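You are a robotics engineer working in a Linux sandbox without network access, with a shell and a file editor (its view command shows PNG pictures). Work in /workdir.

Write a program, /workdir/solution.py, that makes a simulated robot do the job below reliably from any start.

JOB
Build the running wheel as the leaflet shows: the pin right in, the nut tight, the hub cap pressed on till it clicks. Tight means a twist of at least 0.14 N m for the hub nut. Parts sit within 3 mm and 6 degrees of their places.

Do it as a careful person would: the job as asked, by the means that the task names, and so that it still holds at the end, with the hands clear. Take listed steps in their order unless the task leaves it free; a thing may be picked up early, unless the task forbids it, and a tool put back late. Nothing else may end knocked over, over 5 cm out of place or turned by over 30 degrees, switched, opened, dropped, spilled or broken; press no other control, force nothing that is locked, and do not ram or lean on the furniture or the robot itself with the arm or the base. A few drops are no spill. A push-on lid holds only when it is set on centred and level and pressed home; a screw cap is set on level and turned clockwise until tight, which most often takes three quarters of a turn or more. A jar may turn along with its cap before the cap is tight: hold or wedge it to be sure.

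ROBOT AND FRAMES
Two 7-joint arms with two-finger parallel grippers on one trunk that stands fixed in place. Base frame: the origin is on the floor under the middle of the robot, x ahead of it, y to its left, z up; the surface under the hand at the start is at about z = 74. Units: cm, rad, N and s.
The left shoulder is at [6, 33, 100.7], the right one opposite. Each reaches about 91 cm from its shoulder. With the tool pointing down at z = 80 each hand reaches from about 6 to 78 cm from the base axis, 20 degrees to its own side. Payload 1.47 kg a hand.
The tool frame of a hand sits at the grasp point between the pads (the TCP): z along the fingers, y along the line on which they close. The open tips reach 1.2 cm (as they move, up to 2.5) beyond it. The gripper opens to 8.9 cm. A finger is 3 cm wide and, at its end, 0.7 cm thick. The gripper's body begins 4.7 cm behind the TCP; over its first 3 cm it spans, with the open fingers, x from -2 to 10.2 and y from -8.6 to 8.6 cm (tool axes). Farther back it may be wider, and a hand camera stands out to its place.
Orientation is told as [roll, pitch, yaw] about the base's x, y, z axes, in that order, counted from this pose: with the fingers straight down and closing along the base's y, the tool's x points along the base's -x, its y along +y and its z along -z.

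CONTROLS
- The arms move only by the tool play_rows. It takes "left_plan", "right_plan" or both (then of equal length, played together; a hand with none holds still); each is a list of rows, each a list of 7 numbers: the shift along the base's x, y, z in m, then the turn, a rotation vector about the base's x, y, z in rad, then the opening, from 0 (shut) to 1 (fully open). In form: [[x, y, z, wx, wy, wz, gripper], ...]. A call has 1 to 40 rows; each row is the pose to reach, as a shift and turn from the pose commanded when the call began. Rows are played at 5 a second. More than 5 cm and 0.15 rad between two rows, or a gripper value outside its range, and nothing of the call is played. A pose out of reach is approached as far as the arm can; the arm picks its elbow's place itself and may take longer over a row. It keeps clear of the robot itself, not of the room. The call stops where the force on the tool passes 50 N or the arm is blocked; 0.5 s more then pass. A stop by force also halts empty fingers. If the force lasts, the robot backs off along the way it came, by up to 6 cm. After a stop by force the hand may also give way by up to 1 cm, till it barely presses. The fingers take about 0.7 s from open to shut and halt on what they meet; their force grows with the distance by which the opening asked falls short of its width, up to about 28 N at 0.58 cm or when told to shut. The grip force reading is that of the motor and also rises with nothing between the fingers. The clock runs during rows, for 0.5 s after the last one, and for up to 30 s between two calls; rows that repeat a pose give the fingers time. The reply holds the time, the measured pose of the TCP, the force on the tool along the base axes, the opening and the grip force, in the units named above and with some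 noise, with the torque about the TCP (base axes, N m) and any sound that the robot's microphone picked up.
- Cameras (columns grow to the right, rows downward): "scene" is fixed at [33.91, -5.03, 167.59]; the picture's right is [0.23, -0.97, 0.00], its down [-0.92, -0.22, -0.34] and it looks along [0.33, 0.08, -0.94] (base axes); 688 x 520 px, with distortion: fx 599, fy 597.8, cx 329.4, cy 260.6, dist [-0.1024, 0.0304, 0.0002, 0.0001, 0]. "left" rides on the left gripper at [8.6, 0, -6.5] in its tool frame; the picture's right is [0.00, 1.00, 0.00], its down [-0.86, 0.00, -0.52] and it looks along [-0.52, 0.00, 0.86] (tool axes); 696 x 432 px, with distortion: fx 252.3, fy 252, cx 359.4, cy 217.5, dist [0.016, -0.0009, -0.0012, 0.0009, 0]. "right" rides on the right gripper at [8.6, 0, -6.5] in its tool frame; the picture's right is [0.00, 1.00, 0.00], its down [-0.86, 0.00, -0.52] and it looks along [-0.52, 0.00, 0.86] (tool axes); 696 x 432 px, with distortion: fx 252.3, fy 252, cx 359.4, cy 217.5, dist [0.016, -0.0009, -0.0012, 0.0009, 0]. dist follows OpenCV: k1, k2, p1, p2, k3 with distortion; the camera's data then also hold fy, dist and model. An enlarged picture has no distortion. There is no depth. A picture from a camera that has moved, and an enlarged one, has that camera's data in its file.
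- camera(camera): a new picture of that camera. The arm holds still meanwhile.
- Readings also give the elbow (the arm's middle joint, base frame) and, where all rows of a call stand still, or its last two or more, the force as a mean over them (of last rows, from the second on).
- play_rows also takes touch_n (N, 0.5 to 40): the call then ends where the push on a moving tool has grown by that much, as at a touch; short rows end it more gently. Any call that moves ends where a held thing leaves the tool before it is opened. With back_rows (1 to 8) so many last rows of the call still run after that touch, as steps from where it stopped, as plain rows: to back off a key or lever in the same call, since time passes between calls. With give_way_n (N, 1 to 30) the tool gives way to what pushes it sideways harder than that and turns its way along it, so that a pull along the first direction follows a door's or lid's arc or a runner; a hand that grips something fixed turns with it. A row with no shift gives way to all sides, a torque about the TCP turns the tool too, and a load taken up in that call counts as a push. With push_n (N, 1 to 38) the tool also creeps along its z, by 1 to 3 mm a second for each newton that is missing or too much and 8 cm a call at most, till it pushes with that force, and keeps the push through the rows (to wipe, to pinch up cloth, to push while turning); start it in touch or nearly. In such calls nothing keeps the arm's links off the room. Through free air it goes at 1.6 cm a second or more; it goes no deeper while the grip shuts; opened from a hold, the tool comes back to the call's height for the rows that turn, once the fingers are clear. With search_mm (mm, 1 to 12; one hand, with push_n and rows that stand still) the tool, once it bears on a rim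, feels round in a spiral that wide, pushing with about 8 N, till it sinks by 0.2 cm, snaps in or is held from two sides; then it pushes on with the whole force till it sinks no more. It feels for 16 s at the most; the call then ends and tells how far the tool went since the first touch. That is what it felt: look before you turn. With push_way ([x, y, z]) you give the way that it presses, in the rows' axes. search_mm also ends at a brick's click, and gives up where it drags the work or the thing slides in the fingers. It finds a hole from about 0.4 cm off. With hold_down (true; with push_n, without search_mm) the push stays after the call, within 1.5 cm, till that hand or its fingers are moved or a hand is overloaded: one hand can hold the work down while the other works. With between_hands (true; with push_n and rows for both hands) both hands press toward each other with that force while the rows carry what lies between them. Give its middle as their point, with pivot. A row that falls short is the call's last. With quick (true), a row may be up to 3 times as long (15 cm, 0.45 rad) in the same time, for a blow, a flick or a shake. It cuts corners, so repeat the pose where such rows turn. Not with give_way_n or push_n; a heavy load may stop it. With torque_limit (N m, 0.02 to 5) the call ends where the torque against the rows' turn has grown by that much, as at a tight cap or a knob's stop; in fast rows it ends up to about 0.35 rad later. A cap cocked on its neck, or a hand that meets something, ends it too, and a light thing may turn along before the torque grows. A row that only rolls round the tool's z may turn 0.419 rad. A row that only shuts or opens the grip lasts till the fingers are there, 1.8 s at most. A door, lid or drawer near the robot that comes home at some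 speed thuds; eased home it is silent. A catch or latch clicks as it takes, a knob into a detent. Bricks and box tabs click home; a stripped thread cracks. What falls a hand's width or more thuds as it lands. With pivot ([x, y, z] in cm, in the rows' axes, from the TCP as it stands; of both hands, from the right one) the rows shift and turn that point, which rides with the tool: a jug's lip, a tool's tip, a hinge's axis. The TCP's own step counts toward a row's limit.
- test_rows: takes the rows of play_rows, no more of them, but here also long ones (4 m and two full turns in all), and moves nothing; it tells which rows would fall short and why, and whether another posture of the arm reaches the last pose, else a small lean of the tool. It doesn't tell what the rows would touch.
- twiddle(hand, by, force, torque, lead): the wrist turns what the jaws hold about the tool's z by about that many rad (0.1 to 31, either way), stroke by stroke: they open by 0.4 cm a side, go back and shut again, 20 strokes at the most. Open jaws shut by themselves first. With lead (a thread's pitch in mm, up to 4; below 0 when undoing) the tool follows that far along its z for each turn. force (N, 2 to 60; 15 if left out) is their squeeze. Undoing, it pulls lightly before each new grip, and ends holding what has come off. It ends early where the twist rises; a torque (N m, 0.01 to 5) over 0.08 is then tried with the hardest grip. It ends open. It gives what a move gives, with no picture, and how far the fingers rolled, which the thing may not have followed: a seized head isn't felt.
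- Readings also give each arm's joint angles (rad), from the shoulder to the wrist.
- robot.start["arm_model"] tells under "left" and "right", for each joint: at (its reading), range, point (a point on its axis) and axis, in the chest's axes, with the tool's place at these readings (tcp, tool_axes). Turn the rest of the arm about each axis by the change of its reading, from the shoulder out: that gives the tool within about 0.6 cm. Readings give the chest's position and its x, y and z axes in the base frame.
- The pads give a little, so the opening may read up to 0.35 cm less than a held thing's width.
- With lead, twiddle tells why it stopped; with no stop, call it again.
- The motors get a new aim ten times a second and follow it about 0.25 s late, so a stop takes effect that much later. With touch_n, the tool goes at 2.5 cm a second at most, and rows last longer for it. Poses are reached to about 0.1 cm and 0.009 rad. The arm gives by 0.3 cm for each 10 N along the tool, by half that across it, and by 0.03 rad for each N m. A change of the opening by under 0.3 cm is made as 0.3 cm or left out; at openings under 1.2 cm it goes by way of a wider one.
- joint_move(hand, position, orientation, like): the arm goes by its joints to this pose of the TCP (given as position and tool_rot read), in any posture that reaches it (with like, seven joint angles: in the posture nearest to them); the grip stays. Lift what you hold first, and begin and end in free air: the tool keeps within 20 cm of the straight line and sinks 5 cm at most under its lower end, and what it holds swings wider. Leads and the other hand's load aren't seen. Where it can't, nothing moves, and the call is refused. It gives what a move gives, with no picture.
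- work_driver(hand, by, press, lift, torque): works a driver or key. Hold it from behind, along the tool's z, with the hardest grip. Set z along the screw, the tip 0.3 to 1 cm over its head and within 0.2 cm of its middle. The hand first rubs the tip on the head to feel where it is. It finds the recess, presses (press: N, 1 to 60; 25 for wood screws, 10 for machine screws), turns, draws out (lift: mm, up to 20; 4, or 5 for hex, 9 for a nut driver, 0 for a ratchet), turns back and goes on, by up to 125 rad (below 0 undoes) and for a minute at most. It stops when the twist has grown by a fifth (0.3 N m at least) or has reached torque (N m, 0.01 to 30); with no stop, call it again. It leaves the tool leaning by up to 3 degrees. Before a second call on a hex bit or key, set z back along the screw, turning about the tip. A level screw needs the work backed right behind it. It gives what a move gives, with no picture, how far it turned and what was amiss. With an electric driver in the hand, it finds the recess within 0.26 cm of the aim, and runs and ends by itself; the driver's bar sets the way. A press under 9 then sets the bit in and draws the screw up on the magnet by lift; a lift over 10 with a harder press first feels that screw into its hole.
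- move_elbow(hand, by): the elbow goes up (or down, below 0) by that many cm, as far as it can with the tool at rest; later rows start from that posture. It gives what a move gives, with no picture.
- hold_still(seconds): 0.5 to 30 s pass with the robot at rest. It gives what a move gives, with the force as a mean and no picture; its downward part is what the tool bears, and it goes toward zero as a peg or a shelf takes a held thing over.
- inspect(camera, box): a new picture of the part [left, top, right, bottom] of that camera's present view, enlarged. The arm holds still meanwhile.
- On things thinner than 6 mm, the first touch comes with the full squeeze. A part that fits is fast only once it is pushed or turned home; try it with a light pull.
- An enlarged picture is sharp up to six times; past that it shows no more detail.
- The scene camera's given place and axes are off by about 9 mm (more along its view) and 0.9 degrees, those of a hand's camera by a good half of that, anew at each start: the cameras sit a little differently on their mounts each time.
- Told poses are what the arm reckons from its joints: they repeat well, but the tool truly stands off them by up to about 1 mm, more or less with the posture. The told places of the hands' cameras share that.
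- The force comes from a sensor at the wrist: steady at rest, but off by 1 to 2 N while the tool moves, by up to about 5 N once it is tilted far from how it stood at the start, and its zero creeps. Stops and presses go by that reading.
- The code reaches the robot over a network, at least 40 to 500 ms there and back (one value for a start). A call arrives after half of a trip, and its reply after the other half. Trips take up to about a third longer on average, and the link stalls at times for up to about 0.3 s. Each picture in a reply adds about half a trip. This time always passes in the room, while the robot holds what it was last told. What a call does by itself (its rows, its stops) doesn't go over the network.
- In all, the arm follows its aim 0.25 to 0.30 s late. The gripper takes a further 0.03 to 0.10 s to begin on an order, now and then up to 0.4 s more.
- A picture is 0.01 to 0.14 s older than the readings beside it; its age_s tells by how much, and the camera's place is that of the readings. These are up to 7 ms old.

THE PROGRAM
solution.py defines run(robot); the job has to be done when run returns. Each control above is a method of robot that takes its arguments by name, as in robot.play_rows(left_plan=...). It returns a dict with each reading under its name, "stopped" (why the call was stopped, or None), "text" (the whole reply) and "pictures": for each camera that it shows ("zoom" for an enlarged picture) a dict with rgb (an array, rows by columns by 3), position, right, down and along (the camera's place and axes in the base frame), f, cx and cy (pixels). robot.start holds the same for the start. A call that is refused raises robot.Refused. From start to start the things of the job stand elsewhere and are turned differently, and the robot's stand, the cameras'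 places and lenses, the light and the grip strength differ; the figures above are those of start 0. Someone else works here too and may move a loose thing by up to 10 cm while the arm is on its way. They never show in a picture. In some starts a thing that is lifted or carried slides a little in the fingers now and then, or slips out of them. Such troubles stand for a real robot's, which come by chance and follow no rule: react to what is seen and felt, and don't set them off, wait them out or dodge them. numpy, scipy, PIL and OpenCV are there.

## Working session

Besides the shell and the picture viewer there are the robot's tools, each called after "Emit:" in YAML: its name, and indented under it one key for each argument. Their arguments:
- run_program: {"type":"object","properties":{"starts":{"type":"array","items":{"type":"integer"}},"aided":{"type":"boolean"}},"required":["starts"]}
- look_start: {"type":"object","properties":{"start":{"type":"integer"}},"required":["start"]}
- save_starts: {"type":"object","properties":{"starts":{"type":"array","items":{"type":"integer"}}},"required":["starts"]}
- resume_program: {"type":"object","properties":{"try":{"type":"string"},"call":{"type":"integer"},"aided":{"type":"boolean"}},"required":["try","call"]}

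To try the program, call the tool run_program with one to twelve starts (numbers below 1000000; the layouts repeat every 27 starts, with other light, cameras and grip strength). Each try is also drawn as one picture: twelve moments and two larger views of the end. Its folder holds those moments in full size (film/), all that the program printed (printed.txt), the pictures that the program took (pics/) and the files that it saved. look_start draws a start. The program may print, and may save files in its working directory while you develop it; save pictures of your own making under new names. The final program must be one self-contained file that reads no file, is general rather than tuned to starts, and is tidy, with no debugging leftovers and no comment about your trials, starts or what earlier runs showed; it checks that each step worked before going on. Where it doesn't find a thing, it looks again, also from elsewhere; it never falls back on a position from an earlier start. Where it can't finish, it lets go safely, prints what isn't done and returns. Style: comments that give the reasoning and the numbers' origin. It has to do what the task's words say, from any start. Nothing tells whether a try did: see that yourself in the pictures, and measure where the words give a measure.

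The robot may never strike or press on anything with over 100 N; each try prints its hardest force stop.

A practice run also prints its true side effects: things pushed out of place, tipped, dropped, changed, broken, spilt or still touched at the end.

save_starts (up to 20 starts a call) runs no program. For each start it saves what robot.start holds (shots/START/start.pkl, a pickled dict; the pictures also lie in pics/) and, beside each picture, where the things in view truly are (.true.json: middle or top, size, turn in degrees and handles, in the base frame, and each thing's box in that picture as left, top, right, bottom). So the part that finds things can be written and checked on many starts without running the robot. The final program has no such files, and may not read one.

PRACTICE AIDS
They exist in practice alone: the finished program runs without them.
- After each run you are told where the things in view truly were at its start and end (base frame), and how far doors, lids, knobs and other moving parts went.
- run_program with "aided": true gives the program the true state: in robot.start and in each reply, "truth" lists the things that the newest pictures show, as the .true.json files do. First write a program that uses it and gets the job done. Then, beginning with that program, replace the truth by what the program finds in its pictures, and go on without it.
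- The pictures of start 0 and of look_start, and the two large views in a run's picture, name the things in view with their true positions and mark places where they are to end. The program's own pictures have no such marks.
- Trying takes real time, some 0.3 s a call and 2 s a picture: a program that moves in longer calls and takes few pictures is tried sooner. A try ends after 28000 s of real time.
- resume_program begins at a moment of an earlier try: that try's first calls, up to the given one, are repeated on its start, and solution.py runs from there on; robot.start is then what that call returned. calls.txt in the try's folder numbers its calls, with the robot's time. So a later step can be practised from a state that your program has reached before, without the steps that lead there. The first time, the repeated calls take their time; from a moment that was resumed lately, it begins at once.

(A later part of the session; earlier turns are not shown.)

Emit:
run_program:
  starts: [8103,8104,8106,8107,8108,8109,8111,8115,8116,8122,8124,8126]

```text
start 8103: the program ran to its end; ended at 1235 s after 668 calls; force stops 0; side effects: none; picture: runs/042_start8103/film.png
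truly, at the start (base frame, cm): wheel upright middle [63.7, 0.8, 79.8], turned -90.0 degrees; locking pin middle [51.8, -1.3, 76.1], turned -90.0 degrees; nylon washer middle [70.5, -7.2, 75.9], turned -90.0 degrees; nylon washer middle [70.5, -13.7, 75.9], turned -90.0 degrees; axle spacer middle [77.0, -2.7, 75.5], turned -7.0 degrees; ball bearing middle [64.5, -7.2, 76.0], turned -90.0 degrees; ball bearing middle [64.5, -13.7, 76.0], turned -90.0 degrees; wheel drum middle [58.6, 35.4, 78.0], turned -162.0 degrees; hub nut middle [58.6, -11.3, 75.6], turned 40.0 degrees; hub cap middle [46.0, -12.0, 74.8], turned -150.0 degrees; running wheel work board middle [63.0, 14.3, 75.1], turned -90.0 degrees; wheel foot middle [64.0, 14.3, 77.1], turned -90.0 degrees; blue t-shirt middle [73.2, -33.7, 77.5], its own corners (two of the hem, then the upper outer ends) [[65.5, -34.4, 74.5], [72.7, -33.5, 74.5], [78.3, -43.8, 74.5], [67.8, -26.2, 74.5]], the middle of its top edge [81.8, -36.1, 74.9], 20% lying open
truly, at the end (base frame, cm): wheel upright middle [65.6, 14.7, 83.1], turned -92.0 degrees; locking pin middle [68.8, 13.5, 77.7], turned -92.0 degrees; nylon washer middle [67.8, 14.6, 88.5], turned -92.0 degrees; axle spacer middle [67.0, 14.7, 88.4], turned 89.0 degrees; ball bearing middle [64.8, 14.7, 88.4], turned -93.0 degrees; ball bearing middle [66.1, 14.7, 88.4], turned -92.0 degrees; wheel drum middle [63.1, 14.8, 88.3], turned 85.0 degrees; hub nut middle [63.3, 14.8, 88.4], turned 89.0 degrees; hub cap middle [61.7, 14.8, 88.4], turned -94.0 degrees; blue t-shirt middle [73.2, -33.7, 77.5], its own corners (two of the hem, then the upper outer ends) [[65.5, -34.4, 74.5], [72.7, -33.5, 74.5], [78.3, -43.8, 74.5], [67.8, -26.2, 74.5]], the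 middle of its top edge [81.8, -36.1, 74.9], 20% lying open; laundry basket middle [73.0, -35.0, 78.0], turned -90.0 degrees

start 8104: the program ran to its end; ended at 1146 s after 661 calls; force stops 0; side effects: none; picture: runs/042_start8104/film.png
truly, at the start (base frame, cm): wheel upright middle [63.7, -9.2, 79.8], turned -90.0 degrees; locking pin middle [51.8, -11.3, 76.1], turned -90.0 degrees; nylon washer middle [70.5, -17.2, 75.9], turned -90.0 degrees; nylon washer middle [70.5, -23.7, 75.9], turned -90.0 degrees; axle spacer middle [74.7, 0.2, 75.5], turned 60.0 degrees; ball bearing middle [64.5, -17.2, 76.0], turned -90.0 degrees; ball bearing middle [64.5, -23.7, 76.0], turned -90.0 degrees; wheel drum middle [67.1, 24.8, 78.0], turned -13.0 degrees; hub nut middle [56.9, -25.4, 75.6], turned -4.0 degrees; hub cap middle [44.9, -23.8, 74.8], turned 96.0 degrees; wheel foot middle [64.0, 4.3, 77.1], turned -90.0 degrees; running wheel work board middle [63.0, 4.3, 75.1], turned -90.0 degrees; blue t-shirt middle [73.3, -43.7, 77.5], its own corners (two of the hem, then the upper outer ends) [[65.5, -44.4, 74.5], [72.7, -43.4, 74.5], [78.4, -53.8, 74.5], [67.9, -36.1, 74.5]], the middle of its top edge [81.8, -46.1, 74.9], 20% lying open; laundry basket middle [73.0, -45.0, 78.0], turned -90.0 degrees
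truly, at the end (base frame, cm): wheel upright middle [65.2, 4.5, 83.2], turned -91.0 degrees; locking pin middle [68.5, 3.3, 77.7], turned -90.0 degrees; nylon washer middle [67.5, 4.5, 88.5], turned -90.0 degrees; nylon washer middle [63.8, 4.5, 88.4], turned -90.0 degrees; axle spacer middle [66.7, 4.5, 88.5], turned -92.0 degrees; ball bearing middle [65.7, 4.5, 88.4], turned -91.0 degrees; ball bearing middle [64.4, 4.5, 88.4], turned -91.0 degrees; wheel drum middle [62.8, 4.5, 88.3], turned -92.0 degrees; hub nut middle [62.9, 4.5, 88.4], turned -93.0 degrees; hub cap middle [61.4, 4.6, 88.4], turned 89.0 degrees; running wheel work board middle [63.0, 4.3, 75.1], turned -90.0 degrees; wheel foot middle [64.5, 4.5, 77.1], turned -91.0 degrees

start 8106: the program ran to its end; ended at 1096 s after 640 calls; force stops 0; side effects: none; picture: runs/042_start8106/film.png
truly, at the start (base frame, cm): wheel upright middle [68.7, 0.8, 79.8], turned -90.0 degrees; locking pin middle [50.6, -7.7, 74.6], turned 75.0 degrees; nylon washer middle [75.5, -7.2, 75.9], turned -90.0 degrees; nylon washer middle [75.5, -13.7, 75.9], turned -90.0 degrees; axle spacer middle [63.5, -7.2, 75.5], turned -90.0 degrees; ball bearing middle [69.5, -7.2, 76.0], turned -90.0 degrees; ball bearing middle [69.5, -13.7, 76.0], turned -90.0 degrees; wheel drum middle [65.7, 36.1, 78.0], turned -117.0 degrees; hub nut middle [65.3, -10.9, 75.6], turned -77.0 degrees; hub cap middle [54.7, -19.6, 75.7], turned -113.0 degrees; running wheel work board middle [68.0, 14.3, 75.1], turned -90.0 degrees; wheel foot middle [69.0, 14.3, 77.1], turned -90.0 degrees
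truly, at the end (base frame, cm): wheel upright middle [67.8, 14.5, 83.1], turned -91.0 degrees; locking pin middle [71.1, 13.3, 77.7], turned -91.0 degrees; nylon washer middle [58.9, 12.8, 75.1], turned 60.0 degrees; nylon washer middle [70.0, 14.5, 88.5], turned -91.0 degrees; axle spacer middle [69.2, 14.5, 88.5], turned -92.0 degrees; ball bearing middle [68.3, 14.5, 88.4], turned -91.0 degrees; wheel drum middle [65.3, 14.6, 88.3], turned 77.0 degrees; hub nut middle [65.5, 14.6, 88.4], turned -91.0 degrees; hub cap middle [63.9, 14.6, 88.4], turned -90.0 degrees

start 8107: the program ran to its end; ended at 6 s after 11 calls; force stops 0; side effects: none; picture: runs/042_start8107/film.png
truly, at the start (base frame, cm): wheel upright middle [68.7, -9.2, 79.8], turned -90.0 degrees; locking pin middle [54.5, -16.6, 75.4], turned -33.0 degrees; nylon washer middle [75.5, -17.2, 75.9], turned -90.0 degrees; nylon washer middle [75.5, -23.7, 75.9], turned -90.0 degrees; axle spacer middle [80.6, -9.8, 75.5], turned 67.0 degrees; ball bearing middle [69.5, -17.2, 76.0], turned -90.0 degrees; ball bearing middle [69.5, -23.7, 76.0], turned -90.0 degrees; wheel drum middle [73.1, 26.9, 78.0], turned -167.0 degrees; hub nut middle [62.5, -29.4, 75.6], turned -77.0 degrees; hub cap middle [56.1, -31.6, 74.8], turned 92.0 degrees; running wheel work board middle [68.0, 4.3, 75.1], turned -90.0 degrees; wheel foot middle [69.0, 4.3, 77.1], turned -90.0 degrees
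truly, at the end (base frame, cm): wheel upright middle [68.7, -9.2, 79.8], turned -90.0 degrees; locking pin middle [54.5, -16.6, 75.4], turned -33.0 degrees; nylon washer middle [75.5, -17.2, 75.9], turned -90.0 degrees; nylon washer middle [75.5, -23.7, 75.9], turned -90.0 degrees; axle spacer middle [80.6, -9.8, 75.5], turned 67.0 degrees; ball bearing middle [69.5, -17.2, 76.0], turned -90.0 degrees; ball bearing middle [69.5, -23.7, 76.0], turned -90.0 degrees; wheel drum middle [73.1, 26.9, 78.0], turned -167.0 degrees; hub nut middle [62.5, -29.4, 75.6], turned -77.0 degrees; hub cap middle [56.1, -31.6, 74.8], turned 92.0 degrees; running wheel work board middle [68.0, 4.3, 75.1], turned -90.0 degrees; wheel foot middle [69.0, 4.3, 77.1], turned -90.0 degrees
Stopped: it found no way there; nothing moved. Not done: the upright in the foot; the pin right in; the washer on the axle; the spacer on the axle; the bearing on the axle; the drum on the axle; the bearing on the axle; the washer on the axle; the nut tight; the hub cap clicked on.

start 8108: the program ran to its end; ended at 1239 s after 643 calls; force stops 0; side effects: none; picture: runs/042_start8108/film.png
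truly, at the start (base frame, cm): wheel upright middle [63.7, -4.2, 79.8], turned -90.0 degrees; locking pin middle [48.0, -10.1, 75.1], turned -128.0 degrees; nylon washer middle [70.5, -12.2, 75.9], turned -90.0 degrees; nylon washer middle [70.5, -18.7, 75.9], turned -90.0 degrees; axle spacer middle [76.2, -6.1, 75.5], turned -71.0 degrees; ball bearing middle [64.5, -12.2, 76.0], turned -90.0 degrees; ball bearing middle [64.5, -18.7, 76.0], turned -90.0 degrees; wheel drum middle [59.2, 30.6, 78.0], turned -109.0 degrees; hub nut middle [55.5, -26.2, 74.7], turned 32.0 degrees; hub cap middle [40.9, -20.0, 74.8], turned -137.0 degrees; blue t-shirt middle [73.2, -38.7, 77.5], its own corners (two of the hem, then the upper outer ends) [[65.5, -39.4, 74.5], [72.7, -38.5, 74.5], [78.3, -48.8, 74.5], [67.8, -31.2, 74.5]], the middle of its top edge [81.8, -41.1, 74.9], 20% lying open; laundry basket middle [73.0, -40.0, 78.0], turned -90.0 degrees; running wheel work board middle [63.0, 9.3, 75.1], turned -90.0 degrees; wheel foot middle [64.0, 9.3, 77.1], turned -90.0 degrees
truly, at the end (base frame, cm): wheel upright middle [65.0, 9.2, 83.2], turned -90.0 degrees; locking pin middle [68.3, 8.0, 77.7], turned -90.0 degrees; nylon washer middle [63.6, 9.2, 88.4], turned -90.0 degrees; axle spacer middle [66.4, 9.2, 88.5], turned -89.0 degrees; ball bearing middle [65.5, 9.2, 88.4], turned -89.0 degrees; wheel drum middle [62.5, 9.2, 88.3], turned -87.0 degrees; hub nut middle [62.6, 9.2, 88.4], turned -91.0 degrees; hub cap middle [61.1, 9.2, 88.4], turned -89.0 degrees; blue t-shirt middle [73.2, -38.7, 77.5], its own corners (two of the hem, then the upper outer ends) [[65.5, -39.4, 74.5], [72.7, -38.5, 74.5], [78.3, -48.8, 74.5], [67.8, -31.2, 74.5]], the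 middle of its top edge [81.8, -41.1, 74.9], 20% lying open

start 8109: the program ran to its end; ended at 1369 s after 621 calls; force stops 0; side effects: none; picture: runs/042_start8109/film.png
truly, at the start (base frame, cm): wheel upright middle [68.7, -4.2, 79.8], turned -90.0 degrees; locking pin middle [55.2, -8.1, 75.5], turned -111.0 degrees; nylon washer middle [75.5, -12.2, 75.9], turned -90.0 degrees; nylon washer middle [75.5, -18.7, 75.9], turned -90.0 degrees; axle spacer middle [80.0, -13.6, 75.5], turned 28.0 degrees; ball bearing middle [69.5, -12.2, 76.0], turned -90.0 degrees; ball bearing middle [69.5, -18.7, 76.0], turned -90.0 degrees; wheel drum middle [69.0, 30.8, 78.0], turned -90.0 degrees; hub nut middle [61.3, -24.4, 75.6], turned 102.0 degrees; hub cap middle [45.0, -17.1, 74.8], turned 129.0 degrees; blue t-shirt middle [78.2, -38.7, 77.5], its own corners (two of the hem, then the upper outer ends) [[70.5, -39.4, 74.5], [77.7, -38.5, 74.5], [83.3, -48.8, 74.5], [72.8, -31.2, 74.5]], the middle of its top edge [86.8, -41.1, 74.9], 20% lying open; laundry basket middle [78.0, -40.0, 78.0], turned -90.0 degrees
truly, at the end (base frame, cm): wheel upright middle [68.8, 9.6, 83.1], turned -92.0 degrees; locking pin middle [72.1, 8.4, 77.7], turned -92.0 degrees; nylon washer middle [71.0, 9.5, 88.5], turned -91.0 degrees; ball bearing middle [68.0, 9.6, 88.4], turned -94.0 degrees; wheel drum middle [66.3, 9.7, 88.3], turned -90.0 degrees; hub nut middle [66.5, 9.7, 88.4], turned 88.0 degrees; hub cap middle [64.9, 9.7, 88.4], turned 88.0 degrees

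start 8111: the program ran to its end; ended at 1217 s after 592 calls; force stops 0; side effects: none; picture: runs/042_start8111/film.png
truly, at the start (base frame, cm): wheel upright middle [68.7, 0.8, 79.8], turned -90.0 degrees; locking pin middle [55.2, -7.6, 75.4], turned 0.0 degrees; nylon washer middle [75.5, -7.2, 75.9], turned -90.0 degrees; nylon washer middle [75.5, -13.7, 75.9], turned -90.0 degrees; axle spacer middle [63.2, -4.0, 75.5], turned -13.0 degrees; ball bearing middle [69.5, -7.2, 76.0], turned -90.0 degrees; ball bearing middle [69.5, -13.7, 76.0], turned -90.0 degrees; wheel drum middle [69.0, 35.8, 78.0], turned -90.0 degrees; hub nut middle [60.6, -18.1, 75.6], turned -142.0 degrees; hub cap middle [39.9, -10.8, 74.8], turned -179.0 degrees; blue t-shirt middle [78.2, -33.7, 77.5], its own corners (two of the hem, then the upper outer ends) [[70.5, -34.4, 74.5], [77.7, -33.5, 74.5], [83.3, -43.8, 74.5], [72.8, -26.2, 74.5]], the middle of its top edge [86.8, -36.1, 74.9], 20% lying open; laundry basket middle [78.0, -35.0, 78.0], turned -90.0 degrees
truly, at the end (base frame, cm): wheel upright middle [67.8, 13.9, 83.1], turned -91.0 degrees; locking pin middle [71.1, 12.7, 77.7], turned -90.0 degrees; nylon washer middle [66.4, 13.9, 88.4], turned -91.0 degrees; nylon washer middle [70.0, 13.9, 88.5], turned -90.0 degrees; axle spacer middle [69.2, 13.9, 88.5], turned -92.0 degrees; ball bearing middle [67.0, 13.9, 88.4], turned -92.0 degrees; ball bearing middle [68.3, 13.9, 88.4], turned -90.0 degrees; wheel drum middle [65.3, 13.9, 88.3], turned -89.0 degrees; hub nut middle [65.4, 13.9, 88.4], turned -90.0 degrees; hub cap middle [63.9, 14.0, 88.4], turned 87.0 degrees

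start 8115: the program ran to its end; ended at 1286 s after 746 calls; force stops 0; side effects: none; picture: runs/042_start8115/film.png
truly, at the start (base frame, cm): wheel upright middle [63.7, -4.2, 79.8], turned -90.0 degrees; locking pin middle [48.8, -7.1, 75.3], turned -141.0 degrees; nylon washer middle [70.5, -12.2, 75.9], turned -90.0 degrees; nylon washer middle [70.5, -18.7, 75.9], turned -90.0 degrees; axle spacer middle [79.3, 4.2, 74.8], turned 96.0 degrees; ball bearing middle [64.5, -12.2, 76.0], turned -90.0 degrees; ball bearing middle [64.5, -18.7, 76.0], turned -90.0 degrees; wheel drum middle [63.5, 28.4, 78.0], turned 93.0 degrees; hub nut middle [56.3, -14.5, 75.6], turned -115.0 degrees; hub cap middle [50.9, -25.9, 74.9], turned 8.0 degrees; wheel foot middle [64.0, 9.3, 77.1], turned -90.0 degrees; running wheel work board middle [63.0, 9.3, 75.1], turned -90.0 degrees
truly, at the end (base frame, cm): wheel upright middle [65.6, 9.5, 83.2], turned -92.0 degrees; locking pin middle [68.9, 8.3, 77.7], turned -92.0 degrees; nylon washer middle [64.2, 9.5, 88.4], turned -91.0 degrees; nylon washer middle [67.9, 9.4, 88.5], turned -91.0 degrees; axle spacer middle [67.1, 9.5, 88.4], turned 90.0 degrees; ball bearing middle [66.1, 9.5, 88.4], turned -91.0 degrees; ball bearing middle [64.8, 9.5, 88.4], turned -92.0 degrees; wheel drum middle [63.2, 9.5, 88.3], turned 89.0 degrees; hub nut middle [63.3, 9.5, 88.4], turned -91.0 degrees; hub cap middle [61.7, 9.6, 88.4], turned -90.0 degrees; blue t-shirt middle [73.2, -38.7, 77.5], its own corners (two of the hem, then the upper outer ends) [[65.5, -39.4, 74.5], [72.7, -38.5, 74.5], [78.3, -48.8, 74.5], [67.8, -31.2, 74.5]], the middle of its top edge [81.8, -41.1, 74.9], 20% lying open

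start 8116: the program ran to its end; ended at 1079 s after 620 calls; force stops 0; side effects: none; picture: runs/042_start8116/film.png
truly, at the start (base frame, cm): wheel upright middle [68.7, -4.2, 79.8], turned -90.0 degrees; locking pin middle [56.2, -13.8, 75.5], turned 1.0 degrees; nylon washer middle [75.5, -12.2, 75.9], turned -90.0 degrees; nylon washer middle [75.5, -18.7, 75.9], turned -90.0 degrees; axle spacer middle [83.9, -5.2, 74.6], turned 76.0 degrees; ball bearing middle [69.5, -12.2, 76.0], turned -90.0 degrees; ball bearing middle [69.5, -18.7, 76.0], turned -90.0 degrees; wheel drum middle [69.0, 30.8, 78.0], turned -90.0 degrees; hub nut middle [66.3, -23.6, 75.6], turned 63.0 degrees; hub cap middle [49.8, -17.4, 74.8], turned -79.0 degrees
truly, at the end (base frame, cm): wheel upright middle [68.6, 9.3, 83.2], turned -91.0 degrees; locking pin middle [71.9, 8.1, 77.7], turned -90.0 degrees; nylon washer middle [67.1, 9.3, 88.4], turned -90.0 degrees; axle spacer middle [70.0, 9.3, 88.4], turned 90.0 degrees; ball bearing middle [67.7, 9.3, 88.4], turned -90.0 degrees; wheel drum middle [66.1, 9.3, 88.2], turned -88.0 degrees; hub nut middle [66.2, 9.3, 88.4], turned 90.0 degrees; hub cap middle [64.7, 9.3, 88.4], turned -90.0 degrees

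start 8122: the program ran to its end; ended at 1267 s after 715 calls; force stops 0; side effects: none; picture: runs/042_start8122/film.png
truly, at the start (base frame, cm): wheel upright middle [68.7, -4.2, 79.8], turned -90.0 degrees; locking pin middle [50.9, -6.9, 74.6], turned -109.0 degrees; nylon washer middle [75.5, -12.2, 75.9], turned -90.0 degrees; nylon washer middle [75.5, -18.7, 75.9], turned -90.0 degrees; axle spacer middle [81.3, -2.4, 75.5], turned -15.0 degrees; ball bearing middle [69.5, -12.2, 76.0], turned -90.0 degrees; ball bearing middle [69.5, -18.7, 76.0], turned -90.0 degrees; wheel drum middle [63.8, 30.5, 78.0], turned 168.0 degrees; hub nut middle [71.3, -23.3, 75.6], turned 136.0 degrees; hub cap middle [57.7, -23.9, 75.7], turned -125.0 degrees; wheel foot middle [69.0, 9.3, 77.1], turned -90.0 degrees; running wheel work board middle [68.0, 9.3, 75.1], turned -90.0 degrees; blue t-shirt middle [78.3, -38.7, 77.5], its own corners (two of the hem, then the upper outer ends) [[70.5, -39.4, 74.5], [77.7, -38.4, 74.5], [83.3, -48.8, 74.5], [72.9, -31.1, 74.5]], the middle of its top edge [86.8, -41.1, 74.9], 20% lying open
truly, at the end (base frame, cm): wheel upright middle [68.6, 9.4, 83.1], turned -91.0 degrees; locking pin middle [71.8, 8.2, 77.7], turned -91.0 degrees; nylon washer middle [67.1, 9.4, 88.4], turned -91.0 degrees; nylon washer middle [70.8, 9.3, 88.5], turned -91.0 degrees; axle spacer middle [70.0, 9.4, 88.4], turned -93.0 degrees; ball bearing middle [67.8, 9.4, 88.4], turned -92.0 degrees; ball bearing middle [69.1, 9.4, 88.5], turned -93.0 degrees; wheel drum middle [66.1, 9.4, 88.3], turned 87.0 degrees; hub nut middle [66.2, 9.4, 88.4], turned 90.0 degrees; hub cap middle [64.7, 9.4, 88.4], turned -90.0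 degrees

start 8124: the program ran to its end; ended at 1255 s after 680 calls; force stops 0; side effects: none; picture: runs/042_start8124/film.png
truly, at the start (base frame, cm): wheel upright middle [63.7, -4.2, 79.8], turned -90.0 degrees; locking pin middle [44.3, -8.7, 74.6], turned -65.0 degrees; nylon washer middle [70.5, -12.2, 75.9], turned -90.0 degrees; nylon washer middle [70.5, -18.7, 75.9], turned -90.0 degrees; axle spacer middle [60.1, -8.9, 75.5], turned 99.0 degrees; ball bearing middle [64.5, -12.2, 76.0], turned -90.0 degrees; ball bearing middle [64.5, -18.7, 76.0], turned -90.0 degrees; wheel drum middle [65.0, 29.8, 78.0], turned 5.0 degrees; hub nut middle [59.7, -14.0, 75.6], turned 140.0 degrees; hub cap middle [43.4, -26.0, 74.8], turned 103.0 degrees; wheel foot middle [64.0, 9.3, 77.1], turned -90.0 degrees; running wheel work board middle [63.0, 9.3, 75.1], turned -90.0 degrees; blue t-shirt middle [73.3, -38.7, 77.5], its own corners (two of the hem, then the upper outer ends) [[65.5, -39.4, 74.5], [72.7, -38.4, 74.5], [78.3, -48.8, 74.5], [67.9, -31.1, 74.5]], the middle of its top edge [81.8, -41.1, 74.9], 20% lying open; laundry basket middle [73.0, -40.0, 78.0], turned -90.0 degrees
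truly, at the end (base frame, cm): wheel upright middle [65.7, 9.8, 83.1], turned -92.0 degrees; locking pin middle [69.0, 8.5, 77.7], turned -92.0 degrees; nylon washer middle [64.3, 9.8, 88.4], turned -91.0 degrees; axle spacer middle [67.2, 9.8, 88.5], turned 88.0 degrees; ball bearing middle [66.2, 9.8, 88.5], turned -92.0 degrees; ball bearing middle [64.9, 9.8, 88.4], turned -93.0 degrees; wheel drum middle [63.3, 9.9, 88.3], turned -93.0 degrees; hub nut middle [63.4, 9.9, 88.4], turned 87.0 degrees; hub cap middle [61.9, 9.9, 88.4], turned 88.0 degrees; blue t-shirt middle [73.3, -38.7, 77.5], its own corners (two of the hem, then the upper outer ends) [[65.5, -39.4, 74.5], [72.7, -38.4, 74.5], [78.3, -48.8, 74.5], [67.9, -31.1, 74.5]], the middle of its top edge [81.8, -41.1, 74.9], 20% lying open

start 8126: the program ran to its end; ended at 1260 s after 693 calls; force stops 0; side effects: none; picture: runs/042_start8126/film.png
truly, at the start (base frame, cm): wheel upright middle [68.7, -4.2, 79.8], turned -90.0 degrees; locking pin middle [54.9, -11.6, 75.5], turned -107.0 degrees; nylon washer middle [75.5, -12.2, 75.9], turned -90.0 degrees; nylon washer middle [75.5, -18.7, 75.9], turned -90.0 degrees; axle spacer middle [81.6, -9.6, 75.5], turned -4.0 degrees; ball bearing middle [69.5, -12.2, 76.0], turned -90.0 degrees; ball bearing middle [69.5, -18.7, 76.0], turned -90.0 degrees; wheel drum middle [69.0, 30.8, 78.0], turned -90.0 degrees; hub nut middle [60.5, -25.8, 74.9], turned 15.0 degrees; hub cap middle [50.1, -21.6, 74.8], turned 122.0 degrees; blue t-shirt middle [78.2, -38.7, 77.5], its own corners (two of the hem, then the upper outer ends) [[70.5, -39.4, 74.5], [77.7, -38.5, 74.5], [83.3, -48.8, 74.5], [72.8, -31.2, 74.5]],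 the middle of its top edge [86.8, -41.1, 74.9], 20% lying open; laundry basket middle [78.0, -40.0, 78.0], turned -90.0 degrees
truly, at the end (base frame, cm): wheel upright middle [68.4, 9.1, 83.1], turned -90.0 degrees; locking pin middle [71.7, 8.0, 77.7], turned -90.0 degrees; ball bearing middle [68.9, 9.1, 88.4], turned -90.0 degrees; wheel drum middle [65.9, 9.1, 88.3], turned -89.0 degrees; hub nut middle [66.0, 9.1, 88.4], turned -87.0 degrees; hub cap middle [48.2, -4.8, 74.8], turned 104.0 degrees
Stopped: the left arm does not reach [ 73.  10. 101.]. Not done: the hub cap clicked on.
```

```bash
cd /workdir; ls runs/042_start8106 | head; cut -c1-220 runs/042_start8107/calls.txt | head -5; grep -n "thud" runs/042_start8106/calls.txt | cut -c1-200 | head; sed -n '470,540p' runs/042_start8106/calls.txt | cut -c1-110 | awk '{printf "%s | ",$0} END{print ""}' | cut -c1-2500
```

```text
calls.txt
film
film.png
pics
printed.txt
solution.py
1 5.7 s joint_move
470 688.3 s play_rows | 471 689.1 s play_rows | 472 689.9 s play_rows | 473 693.7 s play_rows | 474 697.8 s play_rows | 475 701.3 s play_rows | 476 705.8 s play_rows | 477 707.2 s play_rows | 478 708.4 s play_rows | 479 709.4 s play_rows | 480 710.4 s play_rows | 481 711.2 s play_rows | 482 713.2 s play_rows | 483 714.8 s play_rows | 484 716.0 s play_rows | 485 716.8 s play_rows | 486 721.5 s play_rows | 487 723.7 s play_rows | 488 725.3 s joint_move | 489 728.8 s joint_move | 490 730.6 s joint_move | 491 731.7 s hold_still | 492 731.7 s inspect | 493 733.8 s joint_move | 494 734.8 s hold_still | 495 734.9 s inspect | 496 738.7 s play_rows | 497 740.1 s joint_move | 498 741.1 s hold_still | 499 741.2 s inspect | 500 742.0 s play_rows | 501 744.2 s play_rows | 502 745.0 s play_rows | 503 745.8 s play_rows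 | 504 747.2 s play_rows | 505 748.4 s play_rows | 506 750.0 s play_rows | 507 751.0 s hold_still | 508 751.1 s inspect | 509 755.0 s joint_move | 510 758.8 s joint_move | 511 759.9 s joint_move | 512 760.9 s hold_still | 513 761.0 s inspect | 514 762.2 s play_rows | 515 763.2 s hold_still | 516 763.3 s inspect | 517 765.0 s play_rows | 518 766.7 s play_rows | 519 785.5 s play_rows | 520 786.2 s play_rows | 521 787.9 s play_rows | 522 789.6 s play_rows | 523 791.0 s play_rows | 524 791.8 s play_rows | 525 793.8 s play_rows | 526 794.6 s play_rows | 527 795.8 s play_rows | 528 796.5 s play_rows | 529 800.7 s play_rows | 530 802.9 s play_rows | 531 804.4 s joint_move | 532 807.9 s joint_move | 533 809.0 s hold_still | 534 809.0 s inspect | 535 811.2 s joint_move | 536 812.2 s hold_still | 537 812.3 s inspect | 538 814.3 s play_rows | 539 815.3 s joint_move | 540 816.4 s hold_still | 
```

```bash
cd /workdir && ls && wc -l src/* solution.py
```

```text
build.py
crop.py
dev
lg.sh
log.txt
mont.py
moves.txt
pics
runs
shots
show.sh
solution.py
src
start0
tb.sh
v
    86 src/10_math.py
   159 src/20_vision.py
   191 src/25_shapes.py
    60 src/27_colour.py
    84 src/28_poses.py
   205 src/30_arm.py
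   286 src/35_bench.py
   320 src/40_handle.py
   472 src/50_build.py
    56 src/60_run.py
  1869 solution.py
  3788 total
```

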